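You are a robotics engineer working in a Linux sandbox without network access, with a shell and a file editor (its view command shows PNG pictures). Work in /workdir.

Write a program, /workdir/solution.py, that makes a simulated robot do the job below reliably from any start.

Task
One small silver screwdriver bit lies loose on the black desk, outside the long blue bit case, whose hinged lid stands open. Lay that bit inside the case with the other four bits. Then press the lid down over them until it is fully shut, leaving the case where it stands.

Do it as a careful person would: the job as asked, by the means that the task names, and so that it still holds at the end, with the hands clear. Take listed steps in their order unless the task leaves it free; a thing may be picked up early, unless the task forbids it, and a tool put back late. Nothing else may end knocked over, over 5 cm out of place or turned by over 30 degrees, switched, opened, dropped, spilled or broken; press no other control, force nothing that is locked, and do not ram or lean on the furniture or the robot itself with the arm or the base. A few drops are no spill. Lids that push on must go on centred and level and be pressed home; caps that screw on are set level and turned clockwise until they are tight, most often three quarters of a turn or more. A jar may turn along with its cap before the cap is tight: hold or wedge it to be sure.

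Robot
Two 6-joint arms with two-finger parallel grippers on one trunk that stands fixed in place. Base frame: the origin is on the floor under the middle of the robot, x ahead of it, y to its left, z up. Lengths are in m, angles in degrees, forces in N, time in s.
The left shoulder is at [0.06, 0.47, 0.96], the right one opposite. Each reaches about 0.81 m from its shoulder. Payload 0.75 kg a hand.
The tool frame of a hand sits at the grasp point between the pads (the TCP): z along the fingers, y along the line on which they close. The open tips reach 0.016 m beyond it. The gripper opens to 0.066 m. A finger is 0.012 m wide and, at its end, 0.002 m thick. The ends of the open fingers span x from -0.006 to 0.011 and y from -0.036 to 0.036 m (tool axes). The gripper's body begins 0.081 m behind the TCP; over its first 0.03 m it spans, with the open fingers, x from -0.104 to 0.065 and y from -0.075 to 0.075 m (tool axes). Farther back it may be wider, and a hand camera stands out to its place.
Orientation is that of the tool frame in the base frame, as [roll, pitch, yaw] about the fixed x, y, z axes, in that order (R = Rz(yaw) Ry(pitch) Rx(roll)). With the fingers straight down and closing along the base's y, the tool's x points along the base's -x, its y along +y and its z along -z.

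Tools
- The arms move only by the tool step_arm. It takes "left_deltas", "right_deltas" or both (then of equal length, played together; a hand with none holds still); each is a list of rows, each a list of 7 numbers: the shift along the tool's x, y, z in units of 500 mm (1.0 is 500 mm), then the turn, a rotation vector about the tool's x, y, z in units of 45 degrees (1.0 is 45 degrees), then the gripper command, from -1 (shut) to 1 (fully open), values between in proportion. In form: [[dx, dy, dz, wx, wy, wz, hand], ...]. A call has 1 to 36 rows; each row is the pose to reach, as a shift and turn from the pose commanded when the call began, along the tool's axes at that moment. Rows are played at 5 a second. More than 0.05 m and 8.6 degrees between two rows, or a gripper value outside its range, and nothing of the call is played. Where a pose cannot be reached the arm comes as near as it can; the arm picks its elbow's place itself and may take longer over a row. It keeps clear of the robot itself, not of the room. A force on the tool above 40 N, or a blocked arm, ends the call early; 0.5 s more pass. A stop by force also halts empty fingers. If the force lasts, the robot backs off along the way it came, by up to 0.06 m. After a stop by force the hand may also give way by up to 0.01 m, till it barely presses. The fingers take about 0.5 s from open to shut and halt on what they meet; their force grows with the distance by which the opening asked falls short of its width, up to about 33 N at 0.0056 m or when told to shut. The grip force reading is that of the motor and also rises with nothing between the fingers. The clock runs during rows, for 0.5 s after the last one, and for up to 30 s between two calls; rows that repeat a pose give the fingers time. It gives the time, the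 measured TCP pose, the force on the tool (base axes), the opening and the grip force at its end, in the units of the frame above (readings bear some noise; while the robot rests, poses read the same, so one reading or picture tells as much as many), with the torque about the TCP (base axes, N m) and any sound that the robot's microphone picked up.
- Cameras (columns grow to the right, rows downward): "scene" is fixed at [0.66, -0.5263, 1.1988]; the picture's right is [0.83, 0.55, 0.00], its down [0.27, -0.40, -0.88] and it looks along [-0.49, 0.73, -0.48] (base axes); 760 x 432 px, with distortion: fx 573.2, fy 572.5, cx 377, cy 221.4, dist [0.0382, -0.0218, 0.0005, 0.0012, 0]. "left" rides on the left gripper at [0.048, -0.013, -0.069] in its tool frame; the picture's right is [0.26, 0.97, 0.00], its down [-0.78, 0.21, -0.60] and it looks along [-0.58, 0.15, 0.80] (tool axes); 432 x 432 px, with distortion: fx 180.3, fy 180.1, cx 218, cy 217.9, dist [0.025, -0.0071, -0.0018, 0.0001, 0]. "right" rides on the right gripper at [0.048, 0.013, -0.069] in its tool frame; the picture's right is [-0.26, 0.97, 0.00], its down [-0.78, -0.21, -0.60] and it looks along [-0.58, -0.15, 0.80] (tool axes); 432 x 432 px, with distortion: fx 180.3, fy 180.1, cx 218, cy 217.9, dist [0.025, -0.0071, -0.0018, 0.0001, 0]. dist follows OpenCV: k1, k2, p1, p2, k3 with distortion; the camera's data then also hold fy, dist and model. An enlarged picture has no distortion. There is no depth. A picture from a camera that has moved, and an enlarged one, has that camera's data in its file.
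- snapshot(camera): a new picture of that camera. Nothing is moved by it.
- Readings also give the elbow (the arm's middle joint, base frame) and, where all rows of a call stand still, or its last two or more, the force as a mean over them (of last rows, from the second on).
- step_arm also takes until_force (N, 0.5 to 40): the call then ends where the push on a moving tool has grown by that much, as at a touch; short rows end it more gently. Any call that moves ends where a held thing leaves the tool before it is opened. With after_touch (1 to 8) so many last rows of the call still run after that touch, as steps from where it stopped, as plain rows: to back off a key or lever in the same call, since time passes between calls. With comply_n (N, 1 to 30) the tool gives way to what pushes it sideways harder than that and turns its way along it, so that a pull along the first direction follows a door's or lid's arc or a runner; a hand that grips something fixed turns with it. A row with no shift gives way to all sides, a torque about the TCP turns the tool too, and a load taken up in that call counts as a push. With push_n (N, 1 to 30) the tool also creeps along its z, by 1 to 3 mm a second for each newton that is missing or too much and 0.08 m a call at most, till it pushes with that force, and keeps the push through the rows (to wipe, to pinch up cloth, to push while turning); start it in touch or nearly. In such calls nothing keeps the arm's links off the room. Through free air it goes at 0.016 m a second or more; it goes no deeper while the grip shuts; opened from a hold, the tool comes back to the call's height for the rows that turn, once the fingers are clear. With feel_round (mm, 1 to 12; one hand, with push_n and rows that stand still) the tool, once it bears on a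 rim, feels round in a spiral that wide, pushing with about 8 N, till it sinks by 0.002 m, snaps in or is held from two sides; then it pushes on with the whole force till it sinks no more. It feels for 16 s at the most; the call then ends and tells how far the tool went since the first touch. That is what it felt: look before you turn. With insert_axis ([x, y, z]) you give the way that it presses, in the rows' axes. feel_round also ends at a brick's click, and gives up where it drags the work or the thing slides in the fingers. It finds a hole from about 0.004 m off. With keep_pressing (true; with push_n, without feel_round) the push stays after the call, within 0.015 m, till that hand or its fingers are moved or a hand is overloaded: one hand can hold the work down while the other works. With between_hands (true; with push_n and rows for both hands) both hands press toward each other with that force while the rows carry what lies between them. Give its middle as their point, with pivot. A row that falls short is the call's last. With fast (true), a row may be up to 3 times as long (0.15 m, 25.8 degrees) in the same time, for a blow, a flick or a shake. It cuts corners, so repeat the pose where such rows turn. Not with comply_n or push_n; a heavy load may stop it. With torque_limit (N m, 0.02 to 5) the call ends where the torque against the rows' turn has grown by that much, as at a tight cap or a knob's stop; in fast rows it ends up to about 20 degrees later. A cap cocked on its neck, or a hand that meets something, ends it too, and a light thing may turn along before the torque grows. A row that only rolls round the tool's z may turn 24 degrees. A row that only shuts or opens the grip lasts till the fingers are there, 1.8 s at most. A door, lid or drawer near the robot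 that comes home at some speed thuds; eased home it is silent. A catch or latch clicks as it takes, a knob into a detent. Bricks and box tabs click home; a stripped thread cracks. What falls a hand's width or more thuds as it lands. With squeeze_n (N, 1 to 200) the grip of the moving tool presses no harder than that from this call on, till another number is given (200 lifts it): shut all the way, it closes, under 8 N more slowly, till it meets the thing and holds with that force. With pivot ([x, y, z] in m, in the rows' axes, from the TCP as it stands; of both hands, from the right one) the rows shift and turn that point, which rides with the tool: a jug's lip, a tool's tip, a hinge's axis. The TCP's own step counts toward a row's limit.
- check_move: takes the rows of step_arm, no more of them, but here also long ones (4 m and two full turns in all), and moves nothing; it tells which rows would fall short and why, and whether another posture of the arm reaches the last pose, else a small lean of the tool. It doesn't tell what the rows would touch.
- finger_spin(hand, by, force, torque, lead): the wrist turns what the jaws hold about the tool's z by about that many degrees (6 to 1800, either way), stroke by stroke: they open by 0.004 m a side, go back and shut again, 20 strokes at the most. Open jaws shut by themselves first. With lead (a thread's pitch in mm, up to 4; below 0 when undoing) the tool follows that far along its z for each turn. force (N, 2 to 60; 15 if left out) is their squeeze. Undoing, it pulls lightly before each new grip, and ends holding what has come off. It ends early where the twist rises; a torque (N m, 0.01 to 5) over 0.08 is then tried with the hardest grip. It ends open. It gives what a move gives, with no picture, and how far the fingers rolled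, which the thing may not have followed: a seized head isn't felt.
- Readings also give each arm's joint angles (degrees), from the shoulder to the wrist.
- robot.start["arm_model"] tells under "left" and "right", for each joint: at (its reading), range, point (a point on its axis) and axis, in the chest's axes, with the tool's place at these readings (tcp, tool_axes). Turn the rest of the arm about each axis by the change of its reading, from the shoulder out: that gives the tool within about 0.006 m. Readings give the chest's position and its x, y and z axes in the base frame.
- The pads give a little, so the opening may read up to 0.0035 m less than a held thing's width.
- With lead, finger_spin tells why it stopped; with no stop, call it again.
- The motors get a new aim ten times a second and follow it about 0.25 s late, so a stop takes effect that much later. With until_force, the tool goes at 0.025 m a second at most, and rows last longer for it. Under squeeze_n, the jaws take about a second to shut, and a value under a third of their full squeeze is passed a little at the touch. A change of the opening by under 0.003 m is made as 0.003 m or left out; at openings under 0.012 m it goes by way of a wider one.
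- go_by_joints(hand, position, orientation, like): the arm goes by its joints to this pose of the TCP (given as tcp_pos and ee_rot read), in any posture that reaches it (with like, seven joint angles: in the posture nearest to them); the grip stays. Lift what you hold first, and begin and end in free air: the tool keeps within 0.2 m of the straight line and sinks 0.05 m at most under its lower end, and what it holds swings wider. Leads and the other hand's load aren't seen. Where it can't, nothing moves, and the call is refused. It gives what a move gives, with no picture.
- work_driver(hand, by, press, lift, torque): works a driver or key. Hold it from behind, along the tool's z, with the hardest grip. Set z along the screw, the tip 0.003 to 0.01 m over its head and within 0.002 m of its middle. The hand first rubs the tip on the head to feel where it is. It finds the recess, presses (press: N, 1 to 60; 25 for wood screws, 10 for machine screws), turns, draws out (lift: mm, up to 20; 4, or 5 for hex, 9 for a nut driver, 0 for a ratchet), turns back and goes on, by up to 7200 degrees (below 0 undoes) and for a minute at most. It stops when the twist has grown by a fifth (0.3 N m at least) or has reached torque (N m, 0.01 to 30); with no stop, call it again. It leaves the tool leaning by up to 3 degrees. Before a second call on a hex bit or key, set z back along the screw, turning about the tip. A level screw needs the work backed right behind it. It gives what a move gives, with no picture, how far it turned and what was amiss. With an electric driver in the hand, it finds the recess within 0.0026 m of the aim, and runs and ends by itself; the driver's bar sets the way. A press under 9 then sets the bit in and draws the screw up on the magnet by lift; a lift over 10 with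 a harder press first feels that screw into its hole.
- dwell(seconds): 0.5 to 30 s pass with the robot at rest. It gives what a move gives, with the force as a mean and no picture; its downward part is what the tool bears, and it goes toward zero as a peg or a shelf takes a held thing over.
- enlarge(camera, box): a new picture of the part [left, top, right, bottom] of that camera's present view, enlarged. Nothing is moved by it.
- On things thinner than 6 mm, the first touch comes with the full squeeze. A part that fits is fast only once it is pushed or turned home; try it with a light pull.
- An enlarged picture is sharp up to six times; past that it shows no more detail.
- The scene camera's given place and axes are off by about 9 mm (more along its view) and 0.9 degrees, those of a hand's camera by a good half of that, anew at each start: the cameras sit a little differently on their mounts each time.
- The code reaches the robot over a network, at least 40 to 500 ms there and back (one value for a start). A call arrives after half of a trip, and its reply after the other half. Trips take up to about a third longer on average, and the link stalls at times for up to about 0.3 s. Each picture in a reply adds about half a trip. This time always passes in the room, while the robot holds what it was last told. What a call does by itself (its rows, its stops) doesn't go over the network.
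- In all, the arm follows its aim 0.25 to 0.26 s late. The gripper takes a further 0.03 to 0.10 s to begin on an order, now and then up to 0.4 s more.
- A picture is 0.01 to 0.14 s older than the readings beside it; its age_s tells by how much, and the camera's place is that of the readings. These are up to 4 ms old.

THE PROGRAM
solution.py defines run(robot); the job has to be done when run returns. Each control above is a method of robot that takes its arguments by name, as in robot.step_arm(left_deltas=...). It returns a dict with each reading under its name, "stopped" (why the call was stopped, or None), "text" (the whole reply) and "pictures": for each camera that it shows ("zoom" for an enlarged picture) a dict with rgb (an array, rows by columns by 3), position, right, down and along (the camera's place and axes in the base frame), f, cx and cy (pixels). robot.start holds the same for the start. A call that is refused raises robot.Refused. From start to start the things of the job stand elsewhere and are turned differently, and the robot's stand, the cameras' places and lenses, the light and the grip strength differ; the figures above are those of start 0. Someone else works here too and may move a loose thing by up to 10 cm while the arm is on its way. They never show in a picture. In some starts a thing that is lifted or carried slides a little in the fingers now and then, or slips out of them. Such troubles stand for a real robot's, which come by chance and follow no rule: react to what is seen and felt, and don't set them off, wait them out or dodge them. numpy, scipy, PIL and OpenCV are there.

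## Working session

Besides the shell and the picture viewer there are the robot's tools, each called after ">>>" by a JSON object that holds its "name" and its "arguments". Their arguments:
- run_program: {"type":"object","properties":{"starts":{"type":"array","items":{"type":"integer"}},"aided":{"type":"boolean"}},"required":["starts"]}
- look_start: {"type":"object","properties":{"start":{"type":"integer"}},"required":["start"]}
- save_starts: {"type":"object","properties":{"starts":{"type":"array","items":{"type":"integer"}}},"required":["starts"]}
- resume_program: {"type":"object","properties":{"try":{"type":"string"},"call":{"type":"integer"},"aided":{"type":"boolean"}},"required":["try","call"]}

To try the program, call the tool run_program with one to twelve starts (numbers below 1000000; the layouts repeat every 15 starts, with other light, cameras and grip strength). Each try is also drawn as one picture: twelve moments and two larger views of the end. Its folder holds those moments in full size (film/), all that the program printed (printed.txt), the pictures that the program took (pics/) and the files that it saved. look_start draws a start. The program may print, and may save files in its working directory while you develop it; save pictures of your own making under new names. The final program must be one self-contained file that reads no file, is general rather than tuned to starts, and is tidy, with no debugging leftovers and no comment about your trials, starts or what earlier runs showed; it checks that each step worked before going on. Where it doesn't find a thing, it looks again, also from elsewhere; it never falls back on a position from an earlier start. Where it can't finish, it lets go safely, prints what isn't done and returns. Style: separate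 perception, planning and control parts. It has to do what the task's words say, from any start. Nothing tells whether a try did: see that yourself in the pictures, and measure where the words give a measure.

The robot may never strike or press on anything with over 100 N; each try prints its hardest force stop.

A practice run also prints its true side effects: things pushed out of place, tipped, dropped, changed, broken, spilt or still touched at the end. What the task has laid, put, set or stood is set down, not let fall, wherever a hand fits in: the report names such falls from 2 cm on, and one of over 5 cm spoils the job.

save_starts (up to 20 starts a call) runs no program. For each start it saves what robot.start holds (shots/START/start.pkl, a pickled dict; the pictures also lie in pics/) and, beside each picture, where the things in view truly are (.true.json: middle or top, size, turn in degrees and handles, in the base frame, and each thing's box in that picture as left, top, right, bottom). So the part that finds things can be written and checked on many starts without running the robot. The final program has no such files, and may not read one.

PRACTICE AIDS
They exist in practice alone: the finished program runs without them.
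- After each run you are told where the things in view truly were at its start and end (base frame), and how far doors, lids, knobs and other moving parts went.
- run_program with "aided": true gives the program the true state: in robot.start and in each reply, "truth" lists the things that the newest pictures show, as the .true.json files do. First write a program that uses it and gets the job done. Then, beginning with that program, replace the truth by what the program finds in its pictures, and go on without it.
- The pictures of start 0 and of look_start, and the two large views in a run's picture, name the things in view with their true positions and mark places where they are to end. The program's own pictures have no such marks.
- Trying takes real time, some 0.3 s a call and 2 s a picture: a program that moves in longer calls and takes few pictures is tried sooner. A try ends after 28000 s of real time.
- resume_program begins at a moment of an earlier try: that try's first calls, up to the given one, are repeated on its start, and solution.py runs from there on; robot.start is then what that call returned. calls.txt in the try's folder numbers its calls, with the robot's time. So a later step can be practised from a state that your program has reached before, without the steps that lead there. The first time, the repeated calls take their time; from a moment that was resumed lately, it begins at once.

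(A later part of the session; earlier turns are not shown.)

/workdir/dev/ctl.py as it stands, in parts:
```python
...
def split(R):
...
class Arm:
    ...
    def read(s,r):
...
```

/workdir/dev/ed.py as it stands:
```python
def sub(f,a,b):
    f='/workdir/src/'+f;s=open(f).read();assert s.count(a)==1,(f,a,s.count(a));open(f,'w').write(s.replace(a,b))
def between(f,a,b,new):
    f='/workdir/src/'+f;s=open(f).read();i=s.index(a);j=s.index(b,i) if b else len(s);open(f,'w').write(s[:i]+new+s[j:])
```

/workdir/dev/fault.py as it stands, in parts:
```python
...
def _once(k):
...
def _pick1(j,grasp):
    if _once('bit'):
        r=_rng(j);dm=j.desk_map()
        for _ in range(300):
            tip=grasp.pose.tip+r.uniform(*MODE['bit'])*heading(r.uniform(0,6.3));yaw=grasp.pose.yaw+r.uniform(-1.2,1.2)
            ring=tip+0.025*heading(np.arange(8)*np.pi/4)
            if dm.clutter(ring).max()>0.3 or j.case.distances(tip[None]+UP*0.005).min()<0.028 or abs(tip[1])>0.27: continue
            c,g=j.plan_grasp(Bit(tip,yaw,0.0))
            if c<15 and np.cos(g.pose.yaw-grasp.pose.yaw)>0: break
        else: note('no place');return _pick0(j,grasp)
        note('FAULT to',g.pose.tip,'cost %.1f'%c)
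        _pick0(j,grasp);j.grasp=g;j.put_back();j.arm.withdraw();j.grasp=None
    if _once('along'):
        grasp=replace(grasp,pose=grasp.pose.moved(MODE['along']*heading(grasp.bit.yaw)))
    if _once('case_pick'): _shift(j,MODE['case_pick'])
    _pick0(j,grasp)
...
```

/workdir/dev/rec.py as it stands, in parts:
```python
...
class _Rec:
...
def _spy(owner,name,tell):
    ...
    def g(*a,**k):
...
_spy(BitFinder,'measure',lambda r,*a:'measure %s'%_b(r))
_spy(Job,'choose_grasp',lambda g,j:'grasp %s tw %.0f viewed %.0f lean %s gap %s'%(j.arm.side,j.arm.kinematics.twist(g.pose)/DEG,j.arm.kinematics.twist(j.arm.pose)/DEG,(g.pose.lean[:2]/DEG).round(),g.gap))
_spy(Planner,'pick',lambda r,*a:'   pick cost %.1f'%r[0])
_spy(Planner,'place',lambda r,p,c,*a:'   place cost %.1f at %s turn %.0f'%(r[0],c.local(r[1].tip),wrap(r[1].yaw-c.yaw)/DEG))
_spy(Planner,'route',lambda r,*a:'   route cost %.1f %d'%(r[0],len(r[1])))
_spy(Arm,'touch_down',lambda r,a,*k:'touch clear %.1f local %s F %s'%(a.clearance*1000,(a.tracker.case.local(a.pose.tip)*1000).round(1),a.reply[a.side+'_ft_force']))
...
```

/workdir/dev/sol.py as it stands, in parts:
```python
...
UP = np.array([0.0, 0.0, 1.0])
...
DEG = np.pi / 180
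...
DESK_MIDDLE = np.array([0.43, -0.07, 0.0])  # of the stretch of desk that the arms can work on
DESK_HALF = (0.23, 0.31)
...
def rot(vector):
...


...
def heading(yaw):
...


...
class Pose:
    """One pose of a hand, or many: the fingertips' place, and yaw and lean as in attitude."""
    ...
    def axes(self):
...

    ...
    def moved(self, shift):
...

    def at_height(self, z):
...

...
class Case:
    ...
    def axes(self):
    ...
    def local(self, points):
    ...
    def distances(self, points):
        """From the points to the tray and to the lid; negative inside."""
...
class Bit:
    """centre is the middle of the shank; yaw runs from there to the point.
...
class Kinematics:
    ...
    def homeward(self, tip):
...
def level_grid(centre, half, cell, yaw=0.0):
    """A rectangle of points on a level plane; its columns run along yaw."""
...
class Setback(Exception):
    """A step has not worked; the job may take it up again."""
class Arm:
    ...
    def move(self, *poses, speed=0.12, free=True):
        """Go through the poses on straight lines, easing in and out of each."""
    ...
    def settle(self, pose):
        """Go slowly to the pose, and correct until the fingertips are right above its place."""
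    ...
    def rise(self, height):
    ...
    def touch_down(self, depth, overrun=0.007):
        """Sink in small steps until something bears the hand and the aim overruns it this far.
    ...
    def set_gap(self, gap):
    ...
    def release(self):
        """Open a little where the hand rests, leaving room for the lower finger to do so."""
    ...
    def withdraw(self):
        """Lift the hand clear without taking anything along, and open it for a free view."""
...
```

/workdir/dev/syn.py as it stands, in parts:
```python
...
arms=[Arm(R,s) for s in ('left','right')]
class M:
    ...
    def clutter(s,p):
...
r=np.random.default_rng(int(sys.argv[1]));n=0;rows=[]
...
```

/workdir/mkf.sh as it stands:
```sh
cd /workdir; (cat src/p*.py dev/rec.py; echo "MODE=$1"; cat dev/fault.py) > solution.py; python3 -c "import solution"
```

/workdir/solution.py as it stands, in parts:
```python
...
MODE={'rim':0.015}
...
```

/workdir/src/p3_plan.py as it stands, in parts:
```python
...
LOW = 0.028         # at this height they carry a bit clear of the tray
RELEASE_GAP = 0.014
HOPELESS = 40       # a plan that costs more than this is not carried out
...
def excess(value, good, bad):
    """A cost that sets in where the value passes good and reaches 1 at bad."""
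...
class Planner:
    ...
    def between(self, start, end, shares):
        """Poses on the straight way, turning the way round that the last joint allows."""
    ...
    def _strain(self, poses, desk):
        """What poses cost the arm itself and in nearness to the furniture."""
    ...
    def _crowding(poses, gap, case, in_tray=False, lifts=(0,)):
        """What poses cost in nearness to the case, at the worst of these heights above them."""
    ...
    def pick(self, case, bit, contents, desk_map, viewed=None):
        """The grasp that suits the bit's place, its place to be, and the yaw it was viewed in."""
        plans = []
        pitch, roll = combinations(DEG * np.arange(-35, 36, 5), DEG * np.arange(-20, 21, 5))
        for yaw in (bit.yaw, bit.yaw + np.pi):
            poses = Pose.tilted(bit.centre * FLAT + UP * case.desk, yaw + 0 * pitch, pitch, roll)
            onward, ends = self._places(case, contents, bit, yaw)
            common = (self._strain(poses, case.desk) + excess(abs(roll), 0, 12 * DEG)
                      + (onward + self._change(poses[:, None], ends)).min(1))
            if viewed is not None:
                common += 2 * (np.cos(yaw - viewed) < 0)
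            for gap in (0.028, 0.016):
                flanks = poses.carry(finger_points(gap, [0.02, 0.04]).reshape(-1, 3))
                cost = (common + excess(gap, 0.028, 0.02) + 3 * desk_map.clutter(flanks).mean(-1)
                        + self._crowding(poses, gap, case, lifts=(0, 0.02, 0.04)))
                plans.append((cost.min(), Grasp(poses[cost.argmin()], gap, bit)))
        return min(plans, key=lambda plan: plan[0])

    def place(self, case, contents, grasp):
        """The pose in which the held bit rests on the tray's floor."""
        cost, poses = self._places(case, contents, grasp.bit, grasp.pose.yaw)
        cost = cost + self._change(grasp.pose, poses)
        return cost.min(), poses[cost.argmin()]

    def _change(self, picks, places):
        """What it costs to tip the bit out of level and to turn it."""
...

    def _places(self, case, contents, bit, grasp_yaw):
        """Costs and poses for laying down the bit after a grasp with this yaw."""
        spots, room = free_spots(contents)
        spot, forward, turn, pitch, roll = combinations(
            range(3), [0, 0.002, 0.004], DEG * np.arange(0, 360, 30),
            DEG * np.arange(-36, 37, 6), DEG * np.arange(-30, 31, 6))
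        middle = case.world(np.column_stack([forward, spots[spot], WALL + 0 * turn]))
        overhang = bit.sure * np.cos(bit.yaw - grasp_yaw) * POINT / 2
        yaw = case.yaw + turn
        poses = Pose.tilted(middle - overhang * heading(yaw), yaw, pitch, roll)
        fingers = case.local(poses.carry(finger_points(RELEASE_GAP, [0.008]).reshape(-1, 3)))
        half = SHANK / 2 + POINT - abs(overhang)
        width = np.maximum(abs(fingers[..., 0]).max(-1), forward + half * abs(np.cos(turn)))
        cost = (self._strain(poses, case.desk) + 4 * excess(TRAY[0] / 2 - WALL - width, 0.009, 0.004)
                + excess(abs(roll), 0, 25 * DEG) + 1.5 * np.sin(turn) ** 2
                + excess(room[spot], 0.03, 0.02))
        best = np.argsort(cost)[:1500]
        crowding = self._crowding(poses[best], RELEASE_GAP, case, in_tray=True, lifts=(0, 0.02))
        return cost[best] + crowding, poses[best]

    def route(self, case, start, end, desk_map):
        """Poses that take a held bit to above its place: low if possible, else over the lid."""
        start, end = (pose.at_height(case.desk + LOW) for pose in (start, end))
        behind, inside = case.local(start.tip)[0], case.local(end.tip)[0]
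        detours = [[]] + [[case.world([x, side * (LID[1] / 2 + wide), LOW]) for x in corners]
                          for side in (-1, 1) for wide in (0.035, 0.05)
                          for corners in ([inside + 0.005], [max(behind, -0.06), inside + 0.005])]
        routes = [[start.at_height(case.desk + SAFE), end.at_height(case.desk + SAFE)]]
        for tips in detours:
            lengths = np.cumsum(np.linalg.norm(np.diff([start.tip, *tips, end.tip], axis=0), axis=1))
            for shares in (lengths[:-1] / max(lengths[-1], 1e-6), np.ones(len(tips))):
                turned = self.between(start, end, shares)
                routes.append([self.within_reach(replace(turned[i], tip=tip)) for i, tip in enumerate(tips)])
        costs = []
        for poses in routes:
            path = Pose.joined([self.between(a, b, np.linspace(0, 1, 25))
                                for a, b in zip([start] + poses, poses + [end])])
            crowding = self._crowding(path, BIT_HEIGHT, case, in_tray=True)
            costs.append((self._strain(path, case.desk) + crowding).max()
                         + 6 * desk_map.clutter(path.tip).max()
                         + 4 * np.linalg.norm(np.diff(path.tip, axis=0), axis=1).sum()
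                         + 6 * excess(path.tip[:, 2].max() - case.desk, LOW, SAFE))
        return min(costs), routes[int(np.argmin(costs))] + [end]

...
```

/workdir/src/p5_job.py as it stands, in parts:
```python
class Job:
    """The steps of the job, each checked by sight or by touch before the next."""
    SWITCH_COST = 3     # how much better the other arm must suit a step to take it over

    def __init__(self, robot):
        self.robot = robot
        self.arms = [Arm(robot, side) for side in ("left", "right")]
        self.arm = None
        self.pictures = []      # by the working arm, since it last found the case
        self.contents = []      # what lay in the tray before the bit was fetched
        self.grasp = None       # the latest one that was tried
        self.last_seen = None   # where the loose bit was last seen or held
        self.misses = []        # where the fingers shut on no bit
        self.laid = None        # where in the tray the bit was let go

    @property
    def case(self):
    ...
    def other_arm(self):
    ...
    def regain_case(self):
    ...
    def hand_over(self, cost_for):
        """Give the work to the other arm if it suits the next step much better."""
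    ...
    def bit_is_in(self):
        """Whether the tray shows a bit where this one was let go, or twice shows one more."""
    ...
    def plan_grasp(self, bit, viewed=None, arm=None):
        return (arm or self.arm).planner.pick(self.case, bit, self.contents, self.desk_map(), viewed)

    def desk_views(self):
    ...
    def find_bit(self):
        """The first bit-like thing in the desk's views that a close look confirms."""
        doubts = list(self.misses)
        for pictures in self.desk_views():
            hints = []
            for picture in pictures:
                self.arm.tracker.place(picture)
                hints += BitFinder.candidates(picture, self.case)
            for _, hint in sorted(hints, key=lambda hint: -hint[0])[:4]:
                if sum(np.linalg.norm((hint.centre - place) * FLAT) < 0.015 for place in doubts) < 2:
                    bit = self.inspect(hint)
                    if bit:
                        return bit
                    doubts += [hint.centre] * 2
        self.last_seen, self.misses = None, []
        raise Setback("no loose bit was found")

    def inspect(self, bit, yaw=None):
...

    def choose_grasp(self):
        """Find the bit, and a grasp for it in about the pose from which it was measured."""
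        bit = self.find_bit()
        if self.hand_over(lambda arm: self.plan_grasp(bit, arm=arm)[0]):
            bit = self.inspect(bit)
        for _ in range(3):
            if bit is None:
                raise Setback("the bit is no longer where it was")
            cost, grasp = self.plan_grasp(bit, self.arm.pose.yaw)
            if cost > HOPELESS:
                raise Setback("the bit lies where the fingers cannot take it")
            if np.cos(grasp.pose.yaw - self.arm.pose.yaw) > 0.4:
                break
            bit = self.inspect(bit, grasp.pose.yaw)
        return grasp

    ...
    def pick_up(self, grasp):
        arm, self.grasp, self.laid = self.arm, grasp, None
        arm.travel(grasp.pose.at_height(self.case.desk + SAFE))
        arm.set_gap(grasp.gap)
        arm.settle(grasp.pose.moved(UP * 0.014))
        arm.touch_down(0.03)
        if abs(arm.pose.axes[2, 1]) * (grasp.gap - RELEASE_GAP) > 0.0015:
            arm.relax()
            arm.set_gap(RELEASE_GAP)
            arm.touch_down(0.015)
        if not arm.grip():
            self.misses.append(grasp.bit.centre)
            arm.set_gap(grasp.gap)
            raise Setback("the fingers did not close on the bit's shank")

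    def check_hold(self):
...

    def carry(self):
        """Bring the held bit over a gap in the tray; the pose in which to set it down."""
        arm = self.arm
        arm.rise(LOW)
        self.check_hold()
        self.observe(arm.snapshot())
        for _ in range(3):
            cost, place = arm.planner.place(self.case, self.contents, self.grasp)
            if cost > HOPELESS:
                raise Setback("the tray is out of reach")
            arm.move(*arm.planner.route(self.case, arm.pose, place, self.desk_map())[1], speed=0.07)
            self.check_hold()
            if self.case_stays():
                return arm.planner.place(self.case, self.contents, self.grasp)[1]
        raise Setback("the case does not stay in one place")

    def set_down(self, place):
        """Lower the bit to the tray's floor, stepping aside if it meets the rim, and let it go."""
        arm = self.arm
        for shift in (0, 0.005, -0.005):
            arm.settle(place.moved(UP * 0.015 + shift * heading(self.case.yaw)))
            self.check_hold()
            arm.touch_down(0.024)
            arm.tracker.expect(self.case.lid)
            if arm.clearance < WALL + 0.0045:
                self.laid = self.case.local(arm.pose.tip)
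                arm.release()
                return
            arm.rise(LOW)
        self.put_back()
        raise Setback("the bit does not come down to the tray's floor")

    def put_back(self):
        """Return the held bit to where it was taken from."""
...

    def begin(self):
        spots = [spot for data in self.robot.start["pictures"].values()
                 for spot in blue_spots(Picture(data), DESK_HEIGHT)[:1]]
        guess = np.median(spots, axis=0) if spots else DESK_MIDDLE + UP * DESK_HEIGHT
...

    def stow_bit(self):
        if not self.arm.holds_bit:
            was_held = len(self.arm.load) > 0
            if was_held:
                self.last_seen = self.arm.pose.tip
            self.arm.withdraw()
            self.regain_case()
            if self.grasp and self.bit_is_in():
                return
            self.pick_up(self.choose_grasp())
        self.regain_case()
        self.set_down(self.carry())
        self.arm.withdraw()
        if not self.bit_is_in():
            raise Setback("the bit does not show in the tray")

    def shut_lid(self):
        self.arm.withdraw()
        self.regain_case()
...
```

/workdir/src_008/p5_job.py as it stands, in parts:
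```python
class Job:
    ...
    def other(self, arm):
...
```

```bash
cd /workdir && cp -r src src_011 && cd dev && python3 - <<'EOF'
from ed import *
sub('p3_plan.py','''        """The grasp that suits the bit's place, its place to be, and the yaw it was viewed in."""
''','''        """The grasp that suits the bit's place and the yaw that it was viewed in.

        Unless the tray's contents are None, it suits the bit's place among them too.
        """
''')
sub('p3_plan.py','''            onward, ends = self._places(case, contents, bit, yaw)
            common = (self._strain(poses, case.desk) + excess(abs(roll), 0, 12 * DEG)
                      + (onward + self._change(poses[:, None], ends)).min(1))
''','''            common = self._strain(poses, case.desk) + excess(abs(roll), 0, 12 * DEG)
            if contents is not None:
                onward, ends = self.places(case, contents, bit, yaw)
                common += (onward + self._change(poses[:, None], ends)).min(1)
''')
sub('p3_plan.py','self._places(case, contents, grasp.bit','self.places(case, contents, grasp.bit')
sub('p3_plan.py','def _places(','def places(')
sub('p3_plan.py','''    def route(self, case''','''    def stopover(self, case, grasp, desk_map, other):
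        """The pose in which to lay the held bit on the bare desk for the other planner's arm."""
        tips = level_grid(DESK_MIDDLE + UP * case.desk, DESK_HALF, 0.015).reshape(-1, 3)
        turns = self.kinematics.homeward(tips) - self.kinematics.homeward(grasp.pose.tip)
        poses = Pose(tips, grasp.pose.yaw + turns, rot(np.outer(turns, UP)) @ grasp.pose.lean)
        upright = Pose(tips, other.kinematics.homeward(tips), 0 * tips)
        around = tips[:, None] + 0.02 * heading(DEG * np.arange(0, 360, 45))
        cost = (self._strain(poses, case.desk) + other._strain(upright, case.desk)
                + self._crowding(poses, RELEASE_GAP, case, lifts=(0, 0.02))
                + 4 * excess(case.distances(tips).min(0), 0.045, 0.03)
                + 40 * desk_map.clutter(around).max(1)
                + 4 * np.linalg.norm(tips - grasp.pose.tip, axis=1))
        return cost.min(), poses[cost.argmin()]

    def route(self, case''')
sub('p5_job.py','''    SWITCH_COST = 3     # how much better the other arm must suit a step to take it over
''','''    SWITCH_COST = 3     # how much better the other arm must suit a step to take it over
    RELAY_COST = 10     # how much must be gained by passing the bit on by way of the desk
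''')
sub('p5_job.py','''        self.misses = []        # where the fingers shut on no bit
''','''        self.misses = []        # where the fingers shut on no bit
        self.relay = False      # whether this arm only brings the bit within the other's reach
        self.fell_in = False    # whether the bit left the fingers above the tray
''')
sub('p5_job.py','''        return (arm or self.arm).planner.pick(self.case, bit, self.contents, self.desk_map(), viewed)
''','''        contents = None if self.relay else self.contents
        return (arm or self.arm).planner.pick(self.case, bit, contents, self.desk_map(), viewed)

    def needs_relay(self, bit):
        """Whether one arm suits the bit's place much better, and the other the tray."""
        case, desk_map, planners = self.case, self.desk_map(), [arm.planner for arm in self.arms]
        direct, fetch = (min(planner.pick(case, bit, contents, desk_map)[0] for planner in planners)
                         for contents in (self.contents, None))
        lay = min(planner.places(case, self.contents, bit, bit.yaw)[0].min() for planner in planners)
        return fetch + lay + self.RELAY_COST < direct
''')
sub('p5_job.py','''        """The first bit-like thing in the desk's views that a close look confirms."""''',
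'''        """The first bit-like thing in the desk's views that a close look confirms, or None."""''')
sub('p5_job.py','''        self.last_seen, self.misses = None, []
        raise Setback("no loose bit was found")
''','''        self.last_seen, self.misses = None, []
        return None
''')
sub('p5_job.py','''    def choose_grasp(self):
        """Find the bit, and a grasp for it in about the pose from which it was measured."""
        bit = self.find_bit()
        if self.hand_over(''','''    def choose_grasp(self, bit, may_relay):
        """The arm for the bit, and a grasp in about the pose from which it was last measured."""
        if bit is None:
            raise Setback("no loose bit was found")
        self.relay = may_relay and self.needs_relay(bit)
        if self.hand_over(''')
sub('p5_job.py','''        arm, self.grasp, self.laid = self.arm, grasp, None
''','''        arm, self.grasp, self.laid, self.fell_in = self.arm, grasp, None, False
''')
between('p5_job.py','        self.put_back()\n        raise Setback("the bit does not come','    def begin(self):','''        self.put_on_desk(self.grasp.pose)
        raise Setback("the bit does not come down to the tray's floor")

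    def put_on_desk(self, pose):
        arm = self.arm
        arm.rise(LOW)
        self.check_hold()
        self.bring_above(pose)
        arm.touch_down(LOW + 0.015)
        arm.release()
        self.last_seen = arm.pose.tip

    def pass_on(self):
        """Lay the held bit where the other arm reaches it well, and take it up anew."""
        cost, pose = self.arm.planner.stopover(self.case, self.grasp, self.desk_map(),
                                               self.other_arm.planner)
        if cost > HOPELESS:
            raise Setback("there is no free place within the reach of both arms")
        self.put_on_desk(pose)
        self.arm.withdraw()
        self.pick_up(self.choose_grasp(self.find_bit(), may_relay=False))

''')
sub('p5_job.py','''    def carry(self):''','''    def bring_above(self, pose):
        _, route = self.arm.planner.route(self.case, self.arm.pose, pose, self.desk_map())
        self.arm.move(*route, speed=0.07)
        self.check_hold()

    def carry(self):''')
sub('p5_job.py','''            arm.move(*arm.planner.route(self.case, arm.pose, place, self.desk_map())[1], speed=0.07)
            self.check_hold()
''','''            self.bring_above(place)
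''')
between('p5_job.py','    def stow_bit(self):','        self.set_down(self.carry())','''    def stow_bit(self):
        if not self.arm.holds_bit:
            if len(self.arm.load):
                self.last_seen = self.arm.pose.tip
                self.fell_in = self.case.distances(self.arm.pose.at_height(self.case.desk).tip)[0] < 0.01
            self.arm.withdraw()
            self.regain_case()
            if self.grasp and self.bit_is_in():
                return
            bit = self.find_bit()
            if bit is None and self.fell_in:
                print("The bit slipped above the tray and is not on the desk: it lies against another.")
                return
            self.pick_up(self.choose_grasp(bit, may_relay=True))
        self.regain_case()
        if self.relay:
            self.pass_on()
''')
sub('p5_job.py','''            self.put_back()
        self.arm.withdraw()''','''            self.put_on_desk(self.grasp.pose)
        self.arm.withdraw()''')
s=open('rec.py').read().replace("lambda g,j:'grasp","lambda g,j,*a:'grasp").replace("_spy(Planner,'route'","_spy(Planner,'stopover',lambda r,*a:'stopover cost %.1f %s'%(r[0],r[1].tip))\n_spy(Job,'needs_relay',lambda r,*a:'relay %s'%r)\n_spy(Planner,'route'");open('rec.py','w').write(s)
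s=open('fault.py').read().replace("j.grasp=g;j.put_back();j.arm.withdraw();j.grasp=None","ls=j.last_seen;j.put_on_desk(g.pose);j.arm.withdraw();j.grasp=None;j.last_seen=ls")
s+='''
if 'relay' in MODE: Job.RELAY_COST=MODE['relay']
_drop0=Job.set_down
def _drop1(j,place):
    if _once('beside'):
        y=min((c[:,1].mean() for c in j.contents),key=abs);l=j.case.local(place.tip)
        j.arm.settle(place.moved(UP*0.022+(y-np.sign(y)*MODE['beside']-l[1])*j.case.axes[:,1]))
        l=j.arm.load;j.arm.set_gap(0.014);j.arm.set_gap(0);j.arm.load=l;j.check_hold()
    _drop0(j,place)
Job.set_down=_drop1
'''
open('fault.py','w').write(s)
s=open('syn.py').read()
i=s.index('    P=[');s=s[:i]+'''    P=[a.planner.pick(case,bit,cont,m) for a in arms];direct=min(p[0] for p in P)
    if direct<10: continue
    F=[a.planner.pick(case,bit,None,m) for a in arms];k=int(F[1][0]<F[0][0]);a=arms[k]
    lay=min(x.planner.places(case,cont,bit,bit.yaw)[0].min() for x in arms)
    sc,sp=a.planner.stopover(case,F[k][1],m,arms[1-k].planner);rc=a.planner.route(case,F[k][1].pose,sp,m)[0]
    after=[x.planner.pick(case,Bit(sp.tip,sp.yaw,1.0),cont,m)[0] for x in arms]
    print('case',case.centre[:2].round(3),'bit',b[:2].round(3),'direct %.0f fetch %.0f lay %.0f'%(direct,F[k][0],lay),F[k][0]+lay+10<direct,a.side,'stop %.1f route %.1f'%(sc,rc),sp.tip[:2].round(3),np.round(after,1))
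'''
open('syn2.py','w').write(s)
EOF
export OMP_NUM_THREADS=1; time python3 syn2.py 1 150
```

```text
case [0.448 0.096] bit [ 0.41  -0.148] direct 26 fetch 0 lay 0 True right stop 0.6 route 0.6 [ 0.34  -0.025] [ 0.7 25.8]
case [0.49  0.054] bit [ 0.48 -0.16] direct 22 fetch 0 lay 1 True right stop 0.9 route 0.9 [0.385 0.005] [ 1.8 22.5]
case [0.472 0.095] bit [ 0.445 -0.123] direct 34 fetch 0 lay 0 True right stop 0.6 route 0.6 [ 0.37 -0.01] [ 0.6 33.5]
case [0.492 0.092] bit [0.442 0.039] direct 10 fetch 4 lay 0 False right stop 2.8 route 0.9 [0.415 0.035] [ 2.3 37.3]
case [0.512 0.08 ] bit [ 0.525 -0.045] direct 20 fetch 1 lay 0 True right stop 1.0 route 1.0 [0.43  0.035] [ 0.8 28.3]
case [ 0.433 -0.141] bit [ 0.437 -0.207] direct 12 fetch 8 lay 0 False right stop 2.9 route 2.8 [0.385 0.005] [24.1  0.6]
case [0.462 0.087] bit [ 0.486 -0.05 ] direct 16 fetch 0 lay 0 True right stop 0.6 route 0.6 [ 0.37 -0.01] [ 0.7 24.3]
case [ 0.518 -0.034] bit [ 0.492 -0.127] direct 21 fetch 6 lay 14 False right stop 1.6 route 1.6 [0.415 0.02 ] [15.3 16.5]
case [ 0.496 -0.016] bit [ 0.403 -0.085] direct 12 fetch 0 lay 9 False right stop 0.3 route 0.3 [ 0.37 -0.01] [ 6.7 14.5]
case [ 0.518 -0.037] bit [0.427 0.115] direct 15 fetch 0 lay 14 False left stop 0.7 route 0.5 [0.385 0.005] [22.2 15.3]
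case [ 0.475 -0.03 ] bit [ 0.366 -0.185] direct 11 fetch 0 lay 3 False right stop 0.7 route 0.7 [ 0.34  -0.025] [ 2.9 11.1]
case [0.392 0.044] bit [ 0.417 -0.089] direct 13 fetch 0 lay 0 True right stop 0.4 route 0.4 [ 0.34  -0.025] [ 0.7 13.4]
case [0.494 0.091] bit [ 0.532 -0.025] direct 28 fetch 2 lay 0 True right stop 2.2 route 1.4 [0.385 0.005] [ 0.7 27.3]
case [ 0.508 -0.173] bit [0.538 0.044] direct 116 fetch 1 lay 0 True left stop 1.2 route 1.1 [ 0.43 -0.04] [188.6   0.8]
case [0.444 0.025] bit [ 0.343 -0.159] direct 14 fetch 0 lay 0 True right stop 0.8 route 0.8 [ 0.34  -0.025] [ 1.  14.3]
real	4m1.872s
user	3m35.211s
sys	0m26.462s
```

```bash
cd /workdir && sh mkf.sh "{'relay':-100,'beside':0.009}"
```

```text
(no output)
```

>>> {"name": "run_program", "arguments": {"starts": [61,69,74], "aided": true}}

```text
start 61: the program ran to its end; ended at 922 s after 479 calls; force stops 0; side effects: none; picture: runs/015_start61/film.png
truly, at the start (base frame, m): screwdriver bit middle [0.411, -0.162, 0.744], turned -48.0 degrees; blue bit case middle [0.522, 0.036, 0.746], turned -158.0 degrees; bit case lid middle [0.549, 0.047, 0.777], turned to 95.0 degrees (shut 0.0, open 120.0); black robot left arm middle [0.541, 0.368, 1.095], turned to -0.0 degrees (shut 0.0, open 100.0); black robot middle [0.627, 0.381, 0.93], turned -90.0 degrees; screwdriver bit middle [0.495, 0.104, 0.747], turned -168.0 degrees; screwdriver bit middle [0.547, -0.026, 0.747], turned -144.0 degrees; screwdriver bit middle [0.534, 0.006, 0.747], turned -150.0 degrees; screwdriver bit middle [0.508, 0.071, 0.747], turned -162.0 degrees; black robot right arm middle [0.748, 0.404, 1.095], turned to -0.0 degrees (shut 0.0, open 100.0); space key middle [0.652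, -0.097, 0.771], slid to -0.0 (shut 0.0, open 0.004); altgr key middle [0.65, -0.175, 0.77], slid to -0.0 (shut 0.0, open 0.004); near desk drawer middle [0.521, -0.169, 0.647], slid to 0.0 (shut 0.0, open 0.3); menu key middle [0.65, -0.198, 0.77], slid to -0.0 (shut 0.0, open 0.004); rctrl key middle [0.649, -0.224, 0.77], slid to -0.0 (shut 0.0, open 0.004); alt key middle [0.653, -0.02, 0.77], slid to -0.0 (shut 0.0, open 0.004)
truly, at the end (base frame, m): screwdriver bit middle [0.542, -0.021, 0.747], turned 55.0 degrees; blue bit case middle [0.522, 0.036, 0.746], turned -158.0 degrees; bit case lid middle [0.55, 0.047, 0.777], turned to 95.0 degrees (shut 0.0, open 120.0); screwdriver bit middle [0.508, 0.071, 0.747], turned -162.0 degrees; screwdriver bit middle [0.495, 0.104, 0.747], turned -168.0 degrees; screwdriver bit middle [0.534, 0.006, 0.747], turned -150.0 degrees; screwdriver bit middle [0.548, -0.028, 0.747], turned -142.0 degrees; fn key middle [0.654, 0.004, 0.77], slid to -0.0 (shut 0.0, open 0.004); ctrl key middle [0.654, 0.03, 0.77], slid to -0.0 (shut 0.0, open 0.004); alt key middle [0.653, -0.02, 0.77], slid to -0.0 (shut 0.0, open 0.004); near desk drawer middle [0.521, -0.169, 0.647], slid to 0.0 (shut 0.0, open 0.3); space key middle [0.652, -0.097, 0.771], slid to -0.0 (shut 0.0, open 0.004); z key middle [0.673, -0.008, 0.773], slid to -0.0 (shut 0.0, open 0.004); shift key middle [0.673, 0.022, 0.773], slid to -0.0 (shut 0.0, open 0.004); x key middle [0.672, -0.027, 0.773], slid to -0.0 (shut 0.0, open 0.004); c key middle [0.672, -0.046, 0.773], slid to -0.0 (shut 0.0, open 0.004)
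truly, parts that move: bit case lid turns from 0 (shut) to 120 (open) degrees: 95 at the start, 95 to 95 on the way, 95 at the end; black robot left arm turns from 0 (shut) to 100 (open) degrees: -0 at the start, -0 to -0 on the way, -0 at the end; black robot right arm turns from 0 (shut) to 100 (open) degrees: -0 at the start, -0 to -0 on the way, -0 at the end; space key slides from 0 (shut) to 4 (open) mm: -0 at the start, -0 to -0 on the way, -0 at the end; altgr key slides from 0 (shut) to 4 (open) mm: -0 at the start, -0 to -0 on the way, -0 at the end; near desk drawer slides from 0 (shut) to 300 (open) mm: 0 at the start, 0 to 0 on the way, 0 at the end; menu key slides from 0 (shut) to 4 (open) mm: -0 at the start, -0 to -0 on the way, -0 at the end; rctrl key slides from 0 (shut) to 4 (open) mm: -0 at the start, -0 to -0 on the way, -0 at the end
9 setbacks; Not done: the bit is not in the case and the lid is not shut (the fingers did not close on the bit's shank).

start 69: the program ran to its end; ended at 376 s after 241 calls; force stops 0; side effects: driver bit on the floor; picture: runs/015_start69/film.png
truly, at the start (base frame, m): screwdriver bit middle [0.435, -0.106, 0.744], turned -117.0 degrees; blue bit case middle [0.537, -0.07, 0.746], turned 6.0 degrees; bit case lid middle [0.508, -0.073, 0.777], turned to 95.0 degrees (shut 0.0, open 120.0); hard mouse mat middle [0.507, -0.396, 0.743], turned -90.0 degrees; computer mouse middle [0.538, -0.426, 0.765], turned -90.0 degrees; dot key middle [0.647, -0.353, 0.77], slid to -0.0 (shut 0.0, open 0.004); num zero key middle [0.647, -0.325, 0.77], slid to -0.0 (shut 0.0, open 0.004); right key middle [0.648, -0.291, 0.77], slid to -0.0 (shut 0.0, open 0.004); down key middle [0.648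, -0.272, 0.77], slid to -0.0 (shut 0.0, open 0.004); num three key middle [0.666, -0.353, 0.773], slid to -0.0 (shut 0.0, open 0.004); left key middle [0.649, -0.253, 0.77], slid to -0.0 (shut 0.0, open 0.004); num two key middle [0.666, -0.335, 0.773], slid to -0.0 (shut 0.0, open 0.004); num one key middle [0.667, -0.316, 0.773], slid to -0.0 (shut 0.0, open 0.004); screwdriver bit middle [0.545, -0.143, 0.747], turned -4.0 degrees; screwdriver bit middle [0.53, -0.004, 0.747], turned 20.0 degrees; up key middle [0.667, -0.272, 0.773], slid to -0.0 (shut 0.0, open 0.004)
truly, at the end (base frame, m): screwdriver bit middle [0.356, 0.06, 0.003], turned 173.0 degrees; blue bit case middle [0.536, -0.071, 0.746], turned 6.0 degrees; bit case lid middle [0.536, -0.071, 0.755], turned to -0.0 degrees (shut 0.0, open 120.0); space key middle [0.652, -0.097, 0.771], slid to -0.0 (shut 0.0, open 0.004); b key middle [0.671, -0.084, 0.773], slid to -0.0 (shut 0.0, open 0.004); n key middle [0.671, -0.102, 0.773], slid to -0.0 (shut 0.0, open 0.004); alt key middle [0.653, -0.02, 0.77], slid to -0.0 (shut 0.0, open 0.004); v key middle [0.672, -0.065, 0.773], slid to -0.0 (shut 0.0, open 0.004); m key middle [0.67, -0.121, 0.773], slid to -0.0 (shut 0.0, open 0.004); c key middle [0.672, -0.046, 0.773], slid to -0.0 (shut 0.0, open 0.004); comma key middle [0.67, -0.14, 0.773], slid to -0.0 (shut 0.0, open 0.004); altgr key middle [0.65, -0.175, 0.77], slid to -0.0 (shut 0.0, open 0.004); x key middle [0.672, -0.027, 0.773], slid to -0.0 (shut 0.0, open 0.004); stop key middle [0.67, -0.159, 0.773], slid to -0.0 (shut 0.0, open 0.004); fn key middle [0.654, 0.004, 0.77], slid to -0.0 (shut 0.0, open 0.004); h key middle [0.69, -0.093, 0.775], slid to -0.0 (shut 0.0, open 0.004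)
truly, parts that move: bit case lid turns from 0 (shut) to 120 (open) degrees: 95 at the start, -0 to 95 on the way, -0 at the end; dot key slides from 0 (shut) to 4 (open) mm: -0 at the start, -0 to -0 on the way, -0 at the end; num zero key slides from 0 (shut) to 4 (open) mm: -0 at the start, -0 to -0 on the way, -0 at the end; right key slides from 0 (shut) to 4 (open) mm: -0 at the start, -0 to -0 on the way, -0 at the end; down key slides from 0 (shut) to 4 (open) mm: -0 at the start, -0 to -0 on the way, -0 at the end; num three key slides from 0 (shut) to 4 (open) mm: -0 at the start, -0 to -0 on the way, -0 at the end; left key slides from 0 (shut) to 4 (open) mm: -0 at the start, -0 to -0 on the way, -0 at the end; num two key slides from 0 (shut) to 4 (open) mm: -0 at the start, -0 to -0 on the way, -0 at the end
3 setbacks; Done: the bit lies in the case and the lid is shut.

start 74: the program ran to its end; ended at 14 s after 8 calls; force stops 3, the hardest at 40 N; side effects: none; picture: runs/015_start74/film.png
truly, at the start (base frame, m): screwdriver bit middle [0.324, -0.107, 0.744], turned -9.0 degrees; blue bit case middle [0.393, -0.21, 0.746], turned -108.0 degrees; bit case lid middle [0.402, -0.182, 0.777], turned to 95.0 degrees (shut 0.0, open 120.0); screwdriver bit middle [0.323, -0.188, 0.747], turned -118.0 degrees; screwdriver bit middle [0.357, -0.199, 0.747], turned -112.0 degrees; computer mouse middle [0.488, -0.426, 0.765], turned -90.0 degrees; hard mouse mat middle [0.457, -0.396, 0.743], turned -90.0 degrees; screwdriver bit middle [0.423, -0.22, 0.747], turned -100.0 degrees; screwdriver bit middle [0.457, -0.23, 0.747], turned -94.0 degrees; alt key middle [0.603, -0.02, 0.77], slid to -0.0 (shut 0.0, open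 0.004); fn key middle [0.604, 0.004, 0.77], slid to -0.0 (shut 0.0, open 0.004); space key middle [0.602, -0.097, 0.771], slid to -0.0 (shut 0.0, open 0.004); ctrl key middle [0.604, 0.03, 0.77], slid to -0.0 (shut 0.0, open 0.004); x key middle [0.622, -0.027, 0.773], slid to -0.0 (shut 0.0, open 0.004); c key middle [0.622, -0.046, 0.773], slid to -0.0 (shut 0.0, open 0.004); z key middle [0.623, -0.008, 0.773], slid to -0.0 (shut 0.0, open 0.004)
truly, at the end (base frame, m): screwdriver bit middle [0.324, -0.107, 0.744], turned -9.0 degrees; blue bit case middle [0.393, -0.21, 0.746], turned -108.0 degrees; bit case lid middle [0.402, -0.182, 0.777], turned to 95.0 degrees (shut 0.0, open 120.0); computer mouse middle [0.488, -0.426, 0.765], turned -90.0 degrees; hard mouse mat middle [0.457, -0.396, 0.743], turned -90.0 degrees; screwdriver bit middle [0.423, -0.22, 0.747], turned -100.0 degrees; screwdriver bit middle [0.357, -0.199, 0.747], turned -112.0 degrees; screwdriver bit middle [0.457, -0.23, 0.747], turned -94.0 degrees; screwdriver bit middle [0.323, -0.188, 0.747], turned -118.0 degrees; num zero key middle [0.597, -0.325, 0.77], slid to -0.0 (shut 0.0, open 0.004); right key middle [0.598, -0.291, 0.77], slid to -0.0 (shut 0.0, open 0.004); num one key middle [0.617, -0.316, 0.773], slid to -0.0 (shut 0.0, open 0.004); down key middle [0.598, -0.272, 0.77], slid to -0.0 (shut 0.0, open 0.004); num four key middle [0.636, -0.316, 0.775], slid to -0.0 (shut 0.0, open 0.004); left key middle [0.599, -0.253, 0.77], slid to -0.0 (shut 0.0, open 0.004); up key middle [0.617, -0.272, 0.773], slid to -0.0 (shut 0.0, open 0.004)
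truly, parts that move: bit case lid turns from 0 (shut) to 120 (open) degrees: 95 at the start, 95 to 95 on the way, 95 at the end; alt key slides from 0 (shut) to 4 (open) mm: -0 at the start, -0 to -0 on the way, -0 at the end; fn key slides from 0 (shut) to 4 (open) mm: -0 at the start, -0 to -0 on the way, -0 at the end; space key slides from 0 (shut) to 4 (open) mm: -0 at the start, -0 to -0 on the way, -0 at the end; ctrl key slides from 0 (shut) to 4 (open) mm: -0 at the start, -0 to -0 on the way, -0 at the end; x key slides from 0 (shut) to 4 (open) mm: -0 at the start, -0 to -0 on the way, -0 at the end; c key slides from 0 (shut) to 4 (open) mm: -0 at the start, -0 to -0 on the way, -0 at the end; z key slides from 0 (shut) to 4 (open) mm: -0 at the start, -0 to -0 on the way, -0 at the end
3 setbacks; opped in row 5 (right hand): the force on the tool passed its limit at 40 N (the readings are from after the stop); the commanded pose is now the measured one).
```

```bash
cd /workdir && cut -c1-200 runs/015_start74/out.txt; python3 - <<'EOF'
import pickle,numpy as np
np.set_printoptions(suppress=True,linewidth=200,precision=3)
L=pickle.load(open('/workdir/runs/015_start74/log.pkl','rb'))
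for i,(n,kw,r,t) in enumerate(L):
    if 'right_tcp_pos' in r: print(i,n,[ (k,len(v)) for k,v in kw.items() if 'deltas' in k],r['right_tcp_pos'],r['right_ee_rot'],r['right_joint angles'],r['right_ft_force'],r['right_elbow'],'L',r['left_tcp_pos'])
print(L[-2][2]['text'][:600])
EOF
```

```text
#2 t6       move l 1 [0.2  0.32 1.07] tw 47 lean 2 err [-2.1  1.4  6.7] F [7.6, -10.0, 6.4] 0.0659
#4 t8 SETBACK the arm was stopped: stopped in row 5 (right hand): the force on the tool passed its limit at 40 N (the readings are from after the stop); the commanded pose is now the measured one
#4 t8       move r 1 [ 0.308  -0.15    0.9889] tw -11 lean 3 err [   2.8 -300.    -2.4] F [9.0, -0.9, 4.4] 0.0659
#6 t11 SETBACK the arm was stopped: stopped in row 5 (right hand): the force on the tool passed its limit at 40 N (the readings are from after the stop); the commanded pose is now the measured one
#6 t11       move r 1 [ 0.3109 -0.15    0.9866] tw -19 lean 6 err [   2.3 -300.    -1.7] F [5.7, 0.0, 5.6] 0.0659
#8 t14 SETBACK the arm was stopped: stopped in row 5 (right hand): the force on the tool passed its limit at 40 N (the readings are from after the stop); the commanded pose is now the measured one
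#8 t14       move r 1 [ 0.3132 -0.15    0.9849] tw -26 lean 8 err [  -1.9 -297.6    0.4] F [4.6, 1.3, 5.3] 0.0659
Not done: the bit is not in the case and the lid is not shut (the arm was stopped: stopped in row 5 (right hand): the force on the tool passed its limit at 40 N (the readings are from after the stop);
0 start [] [0.3107, -0.453, 1.0049] [180.0, -0.6, 179.9] [3.9, -18.9, 0.0, 120.2, 0.0, 79.4, 3.9] [-0.7, -1.9, 0.3] [0.0189, -0.4729, 1.2631] L [0.2875, -0.035, 0.9712]
1 go_by_joints [] [0.3108, -0.453, 1.0049] [180.0, -0.6, 179.9] [3.9, -18.9, 0.0, 120.2, 0.0, 79.4, 3.9] [-0.2, 1.1, 0.2] [0.0189, -0.4729, 1.2631] L [0.2879, -0.0353, 0.9748]
2 step_arm [('left_deltas', 18)] [0.3108, -0.4529, 1.0048] [180.0, -0.6, 179.9] [3.8, -18.9, 0.0, 120.2, 0.1, 79.4, 3.9] [-0.7, -0.8, 0.2] [0.0189, -0.4729, 1.2631] L [0.2001, 0.3217, 1.0927]
3 go_by_joints [] [0.3109, -0.4528, 1.005] [180.0, -0.5, 179.9] [3.9, -18.9, 0.0, 120.1, 0.0, 79.4, 3.9] [4.3, -0.4, -6.2] [0.0189, -0.4729, 1.2631] L [0.2, 0.322, 1.0926]
4 step_arm [('right_deltas', 14)] [0.3137, -0.4494, 1.0025] [-176.8, -0.9, 173.1] [6.9, -17.5, 0.0, 119.5, -2.9, 79.7, 14.4] [9.0, -0.9, 4.4] [0.027, -0.4741, 1.264] L [0.2002, 0.3222, 1.0925]
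5 go_by_joints [] [0.3133, -0.4496, 1.0026] [-176.9, -0.9, 173.3] [6.9, -17.6, 0.0, 119.5, -2.8, 79.8, 14.0] [1.3, -0.2, -6.5] [0.0261, -0.4742, 1.2639] L [0.2002, 0.322, 1.0925]
6 step_arm [('right_deltas', 14)] [0.3162, -0.449, 1.0008] [-174.0, -0.6, 165.8] [8.7, -16.2, 0.0, 118.8, -5.3, 80.4, 23.9] [5.7, 0.0, 5.6] [0.0341, -0.474, 1.265] L [0.2001, 0.3221, 1.0926]
7 go_by_joints [] [0.3159, -0.4492, 1.0009] [-174.1, -0.6, 166.1] [8.7, -16.3, 0.0, 118.8, -5.3, 80.4, 23.5] [6.8, 1.5, -1.7] [0.0341, -0.474, 1.265] L [0.2001, 0.322, 1.0927]
8 step_arm [('right_deltas', 14)] [0.3146, -0.4465, 1.0011] [-172.0, -0.7, 158.7] [10.3, -15.2, 0.0, 117.9, -6.5, 82.2, 32.6] [4.6, 1.3, 5.3] [0.039, -0.4738, 1.2649] L [0.2001, 0.3221, 1.0927]
time: 12.1
left_tcp_pos: [0.2001, 0.322, 1.0927]
left_ee_rot: [-179.0, 1.1, 179.8]
left_ft_force: [0.7, 1.9, -2.1]
left_torque: [-0.27, -0.14, -0.07]
left_finger_gap: 0.0659
left_gripper_force: 0.1
left_joint angles: [46.6, -30.0, 0.0, 111.8, 0.0, 96.7, 46.4]
left_elbow: [-0.008, 0.542, 1.2499]
right_tcp_pos: [0.3159, -0.4492, 1.0009]
right_ee_rot: [-174.1, -0.6, 166.1]
right_ft_force: [6.8, 1.5, -1.7]
right_torque: [-0.08, 0.27, -0.03]
right_finger_gap: 0.0659
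right_gripper_force: 0.1
right_joint angles: [8.7, -16.3, 0.0, 118.8, -5.3, 80.4, 23.5]
right_elbow: [0.0341, -0.474, 1.265]
chest pos
```

View /workdir/runs/015_start74/film.png

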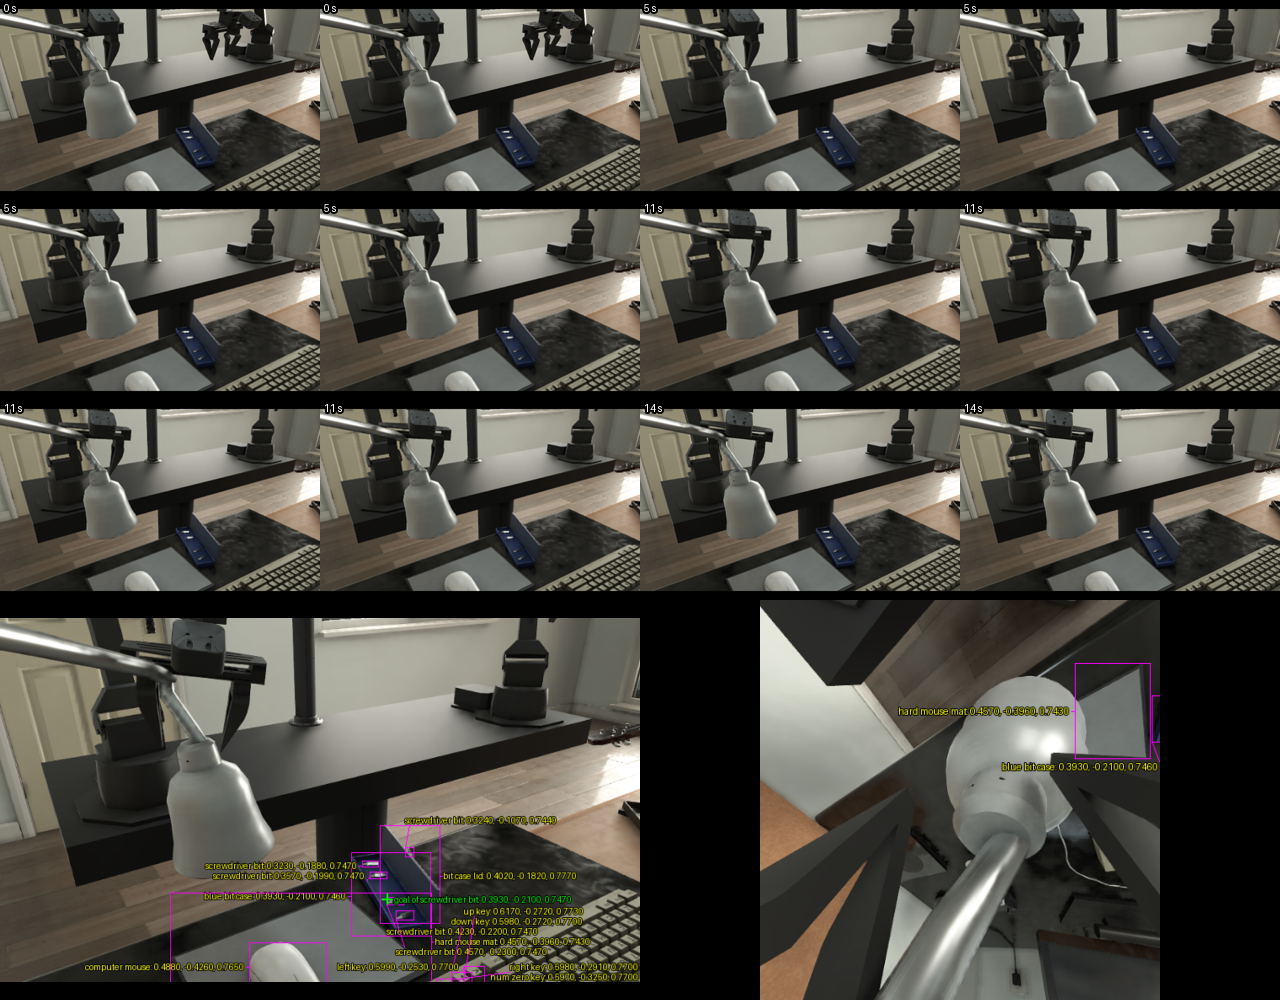

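```bash
cd /workdir && python3 - <<'EOF'
import pickle,glob,numpy as np
S={}
for f in glob.glob('shots/*/start.pkl'): S[int(f.split('/')[1])]=pickle.load(open(f,'rb'))
for f in glob.glob('runs/0[01]*/log.pkl'):
    s=int(f.split('/')[1].split('start')[1])
    if s not in S:
        try: S[s]=pickle.load(open(f,'rb'))[0][2]
        except Exception as e: pass
pickle.dump(S,open('dev/starts.pkl','wb'))
for side in ('right','left'):
    P=np.array([S[s][side+'_tcp_pos'] for s in sorted(S)]);print(side,len(P),P.min(0),P.max(0))
    print(' '.join('%d:(%.2f,%.2f,%.2f)'%(s,*S[s][side+'_tcp_pos']) for s in sorted(S) if abs(S[s][side+'_tcp_pos'][1])>0.25))
    print(np.ptp([np.abs(S[s][side+'_ee_rot']) for s in S],axis=0))
EOF
```

```text
right 51 [ 0.1544 -0.6117  0.9276] [ 0.437  -0.0587  1.1417]
2:(0.40,-0.29,1.04) 3:(0.40,-0.39,1.03) 5:(0.36,-0.42,0.99) 7:(0.33,-0.30,0.97) 9:(0.41,-0.27,1.03) 10:(0.16,-0.41,0.95) 14:(0.38,-0.42,1.04) 17:(0.36,-0.36,1.07) 18:(0.36,-0.38,1.02) 26:(0.41,-0.32,1.03) 39:(0.37,-0.34,0.99) 40:(0.28,-0.44,1.07) 44:(0.29,-0.38,0.97) 47:(0.41,-0.34,1.04) 48:(0.32,-0.33,0.98) 50:(0.36,-0.34,0.99) 62:(0.31,-0.32,0.97) 63:(0.42,-0.37,0.98) 65:(0.44,-0.40,1.04) 67:(0.33,-0.26,1.05) 69:(0.41,-0.34,0.97) 70:(0.38,-0.61,1.14) 74:(0.31,-0.45,1.00) 100:(0.15,-0.44,0.93) 104:(0.26,-0.33,1.06) 107:(0.37,-0.37,1.00)
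[18.1 26.8 21. ]
left 51 [ 0.2763 -0.0377  0.9348] [0.4166 0.2741 1.0677]
4:(0.33,0.25,1.03) 13:(0.39,0.27,1.07) 31:(0.42,0.26,0.97) 61:(0.42,0.27,1.00) 103:(0.41,0.26,1.02)
[0.7 0.4 0.3]
```

```bash
cd /workdir/dev && python3 - <<'EOF'
import pickle,numpy as np,cv2
S=pickle.load(open('starts.pkl','rb'))
out=[]
for s in (70,74,40,65):
    a=np.ascontiguousarray(S[s]['pictures']['scene']['rgb']).copy();b=np.ascontiguousarray(S[s]['pictures']['right']['rgb'])
    cv2.putText(a,str(s),(4,20),0,0.7,(255,255,0),2);out.append(np.hstack([a,b]))
    print(s,S[s]['right_tcp_pos'],S[s]['right_ee_rot'],S[s]['pictures']['scene']['position'])
im=np.vstack(out);cv2.imwrite('/workdir/m0.png',cv2.resize(im,None,fx=0.75,fy=0.75,interpolation=cv2.INTER_AREA)[...,::-1])
EOF
```

```text
70 [0.3763, -0.6117, 1.1417] [-161.9, 26.9, 159.0] [ 0.7817 -0.8864  1.1347]
74 [0.3107, -0.453, 1.0049] [180.0, -0.6, 179.9] [ 0.8635 -0.609   1.1681]
40 [0.2763, -0.4393, 1.0701] [-178.2, -12.1, 173.0] [0.4388 0.4185 1.1879]
65 [0.437, -0.403, 1.0389] [-179.8, -0.6, 179.8] [ 0.6699 -0.8039  1.0191]
```

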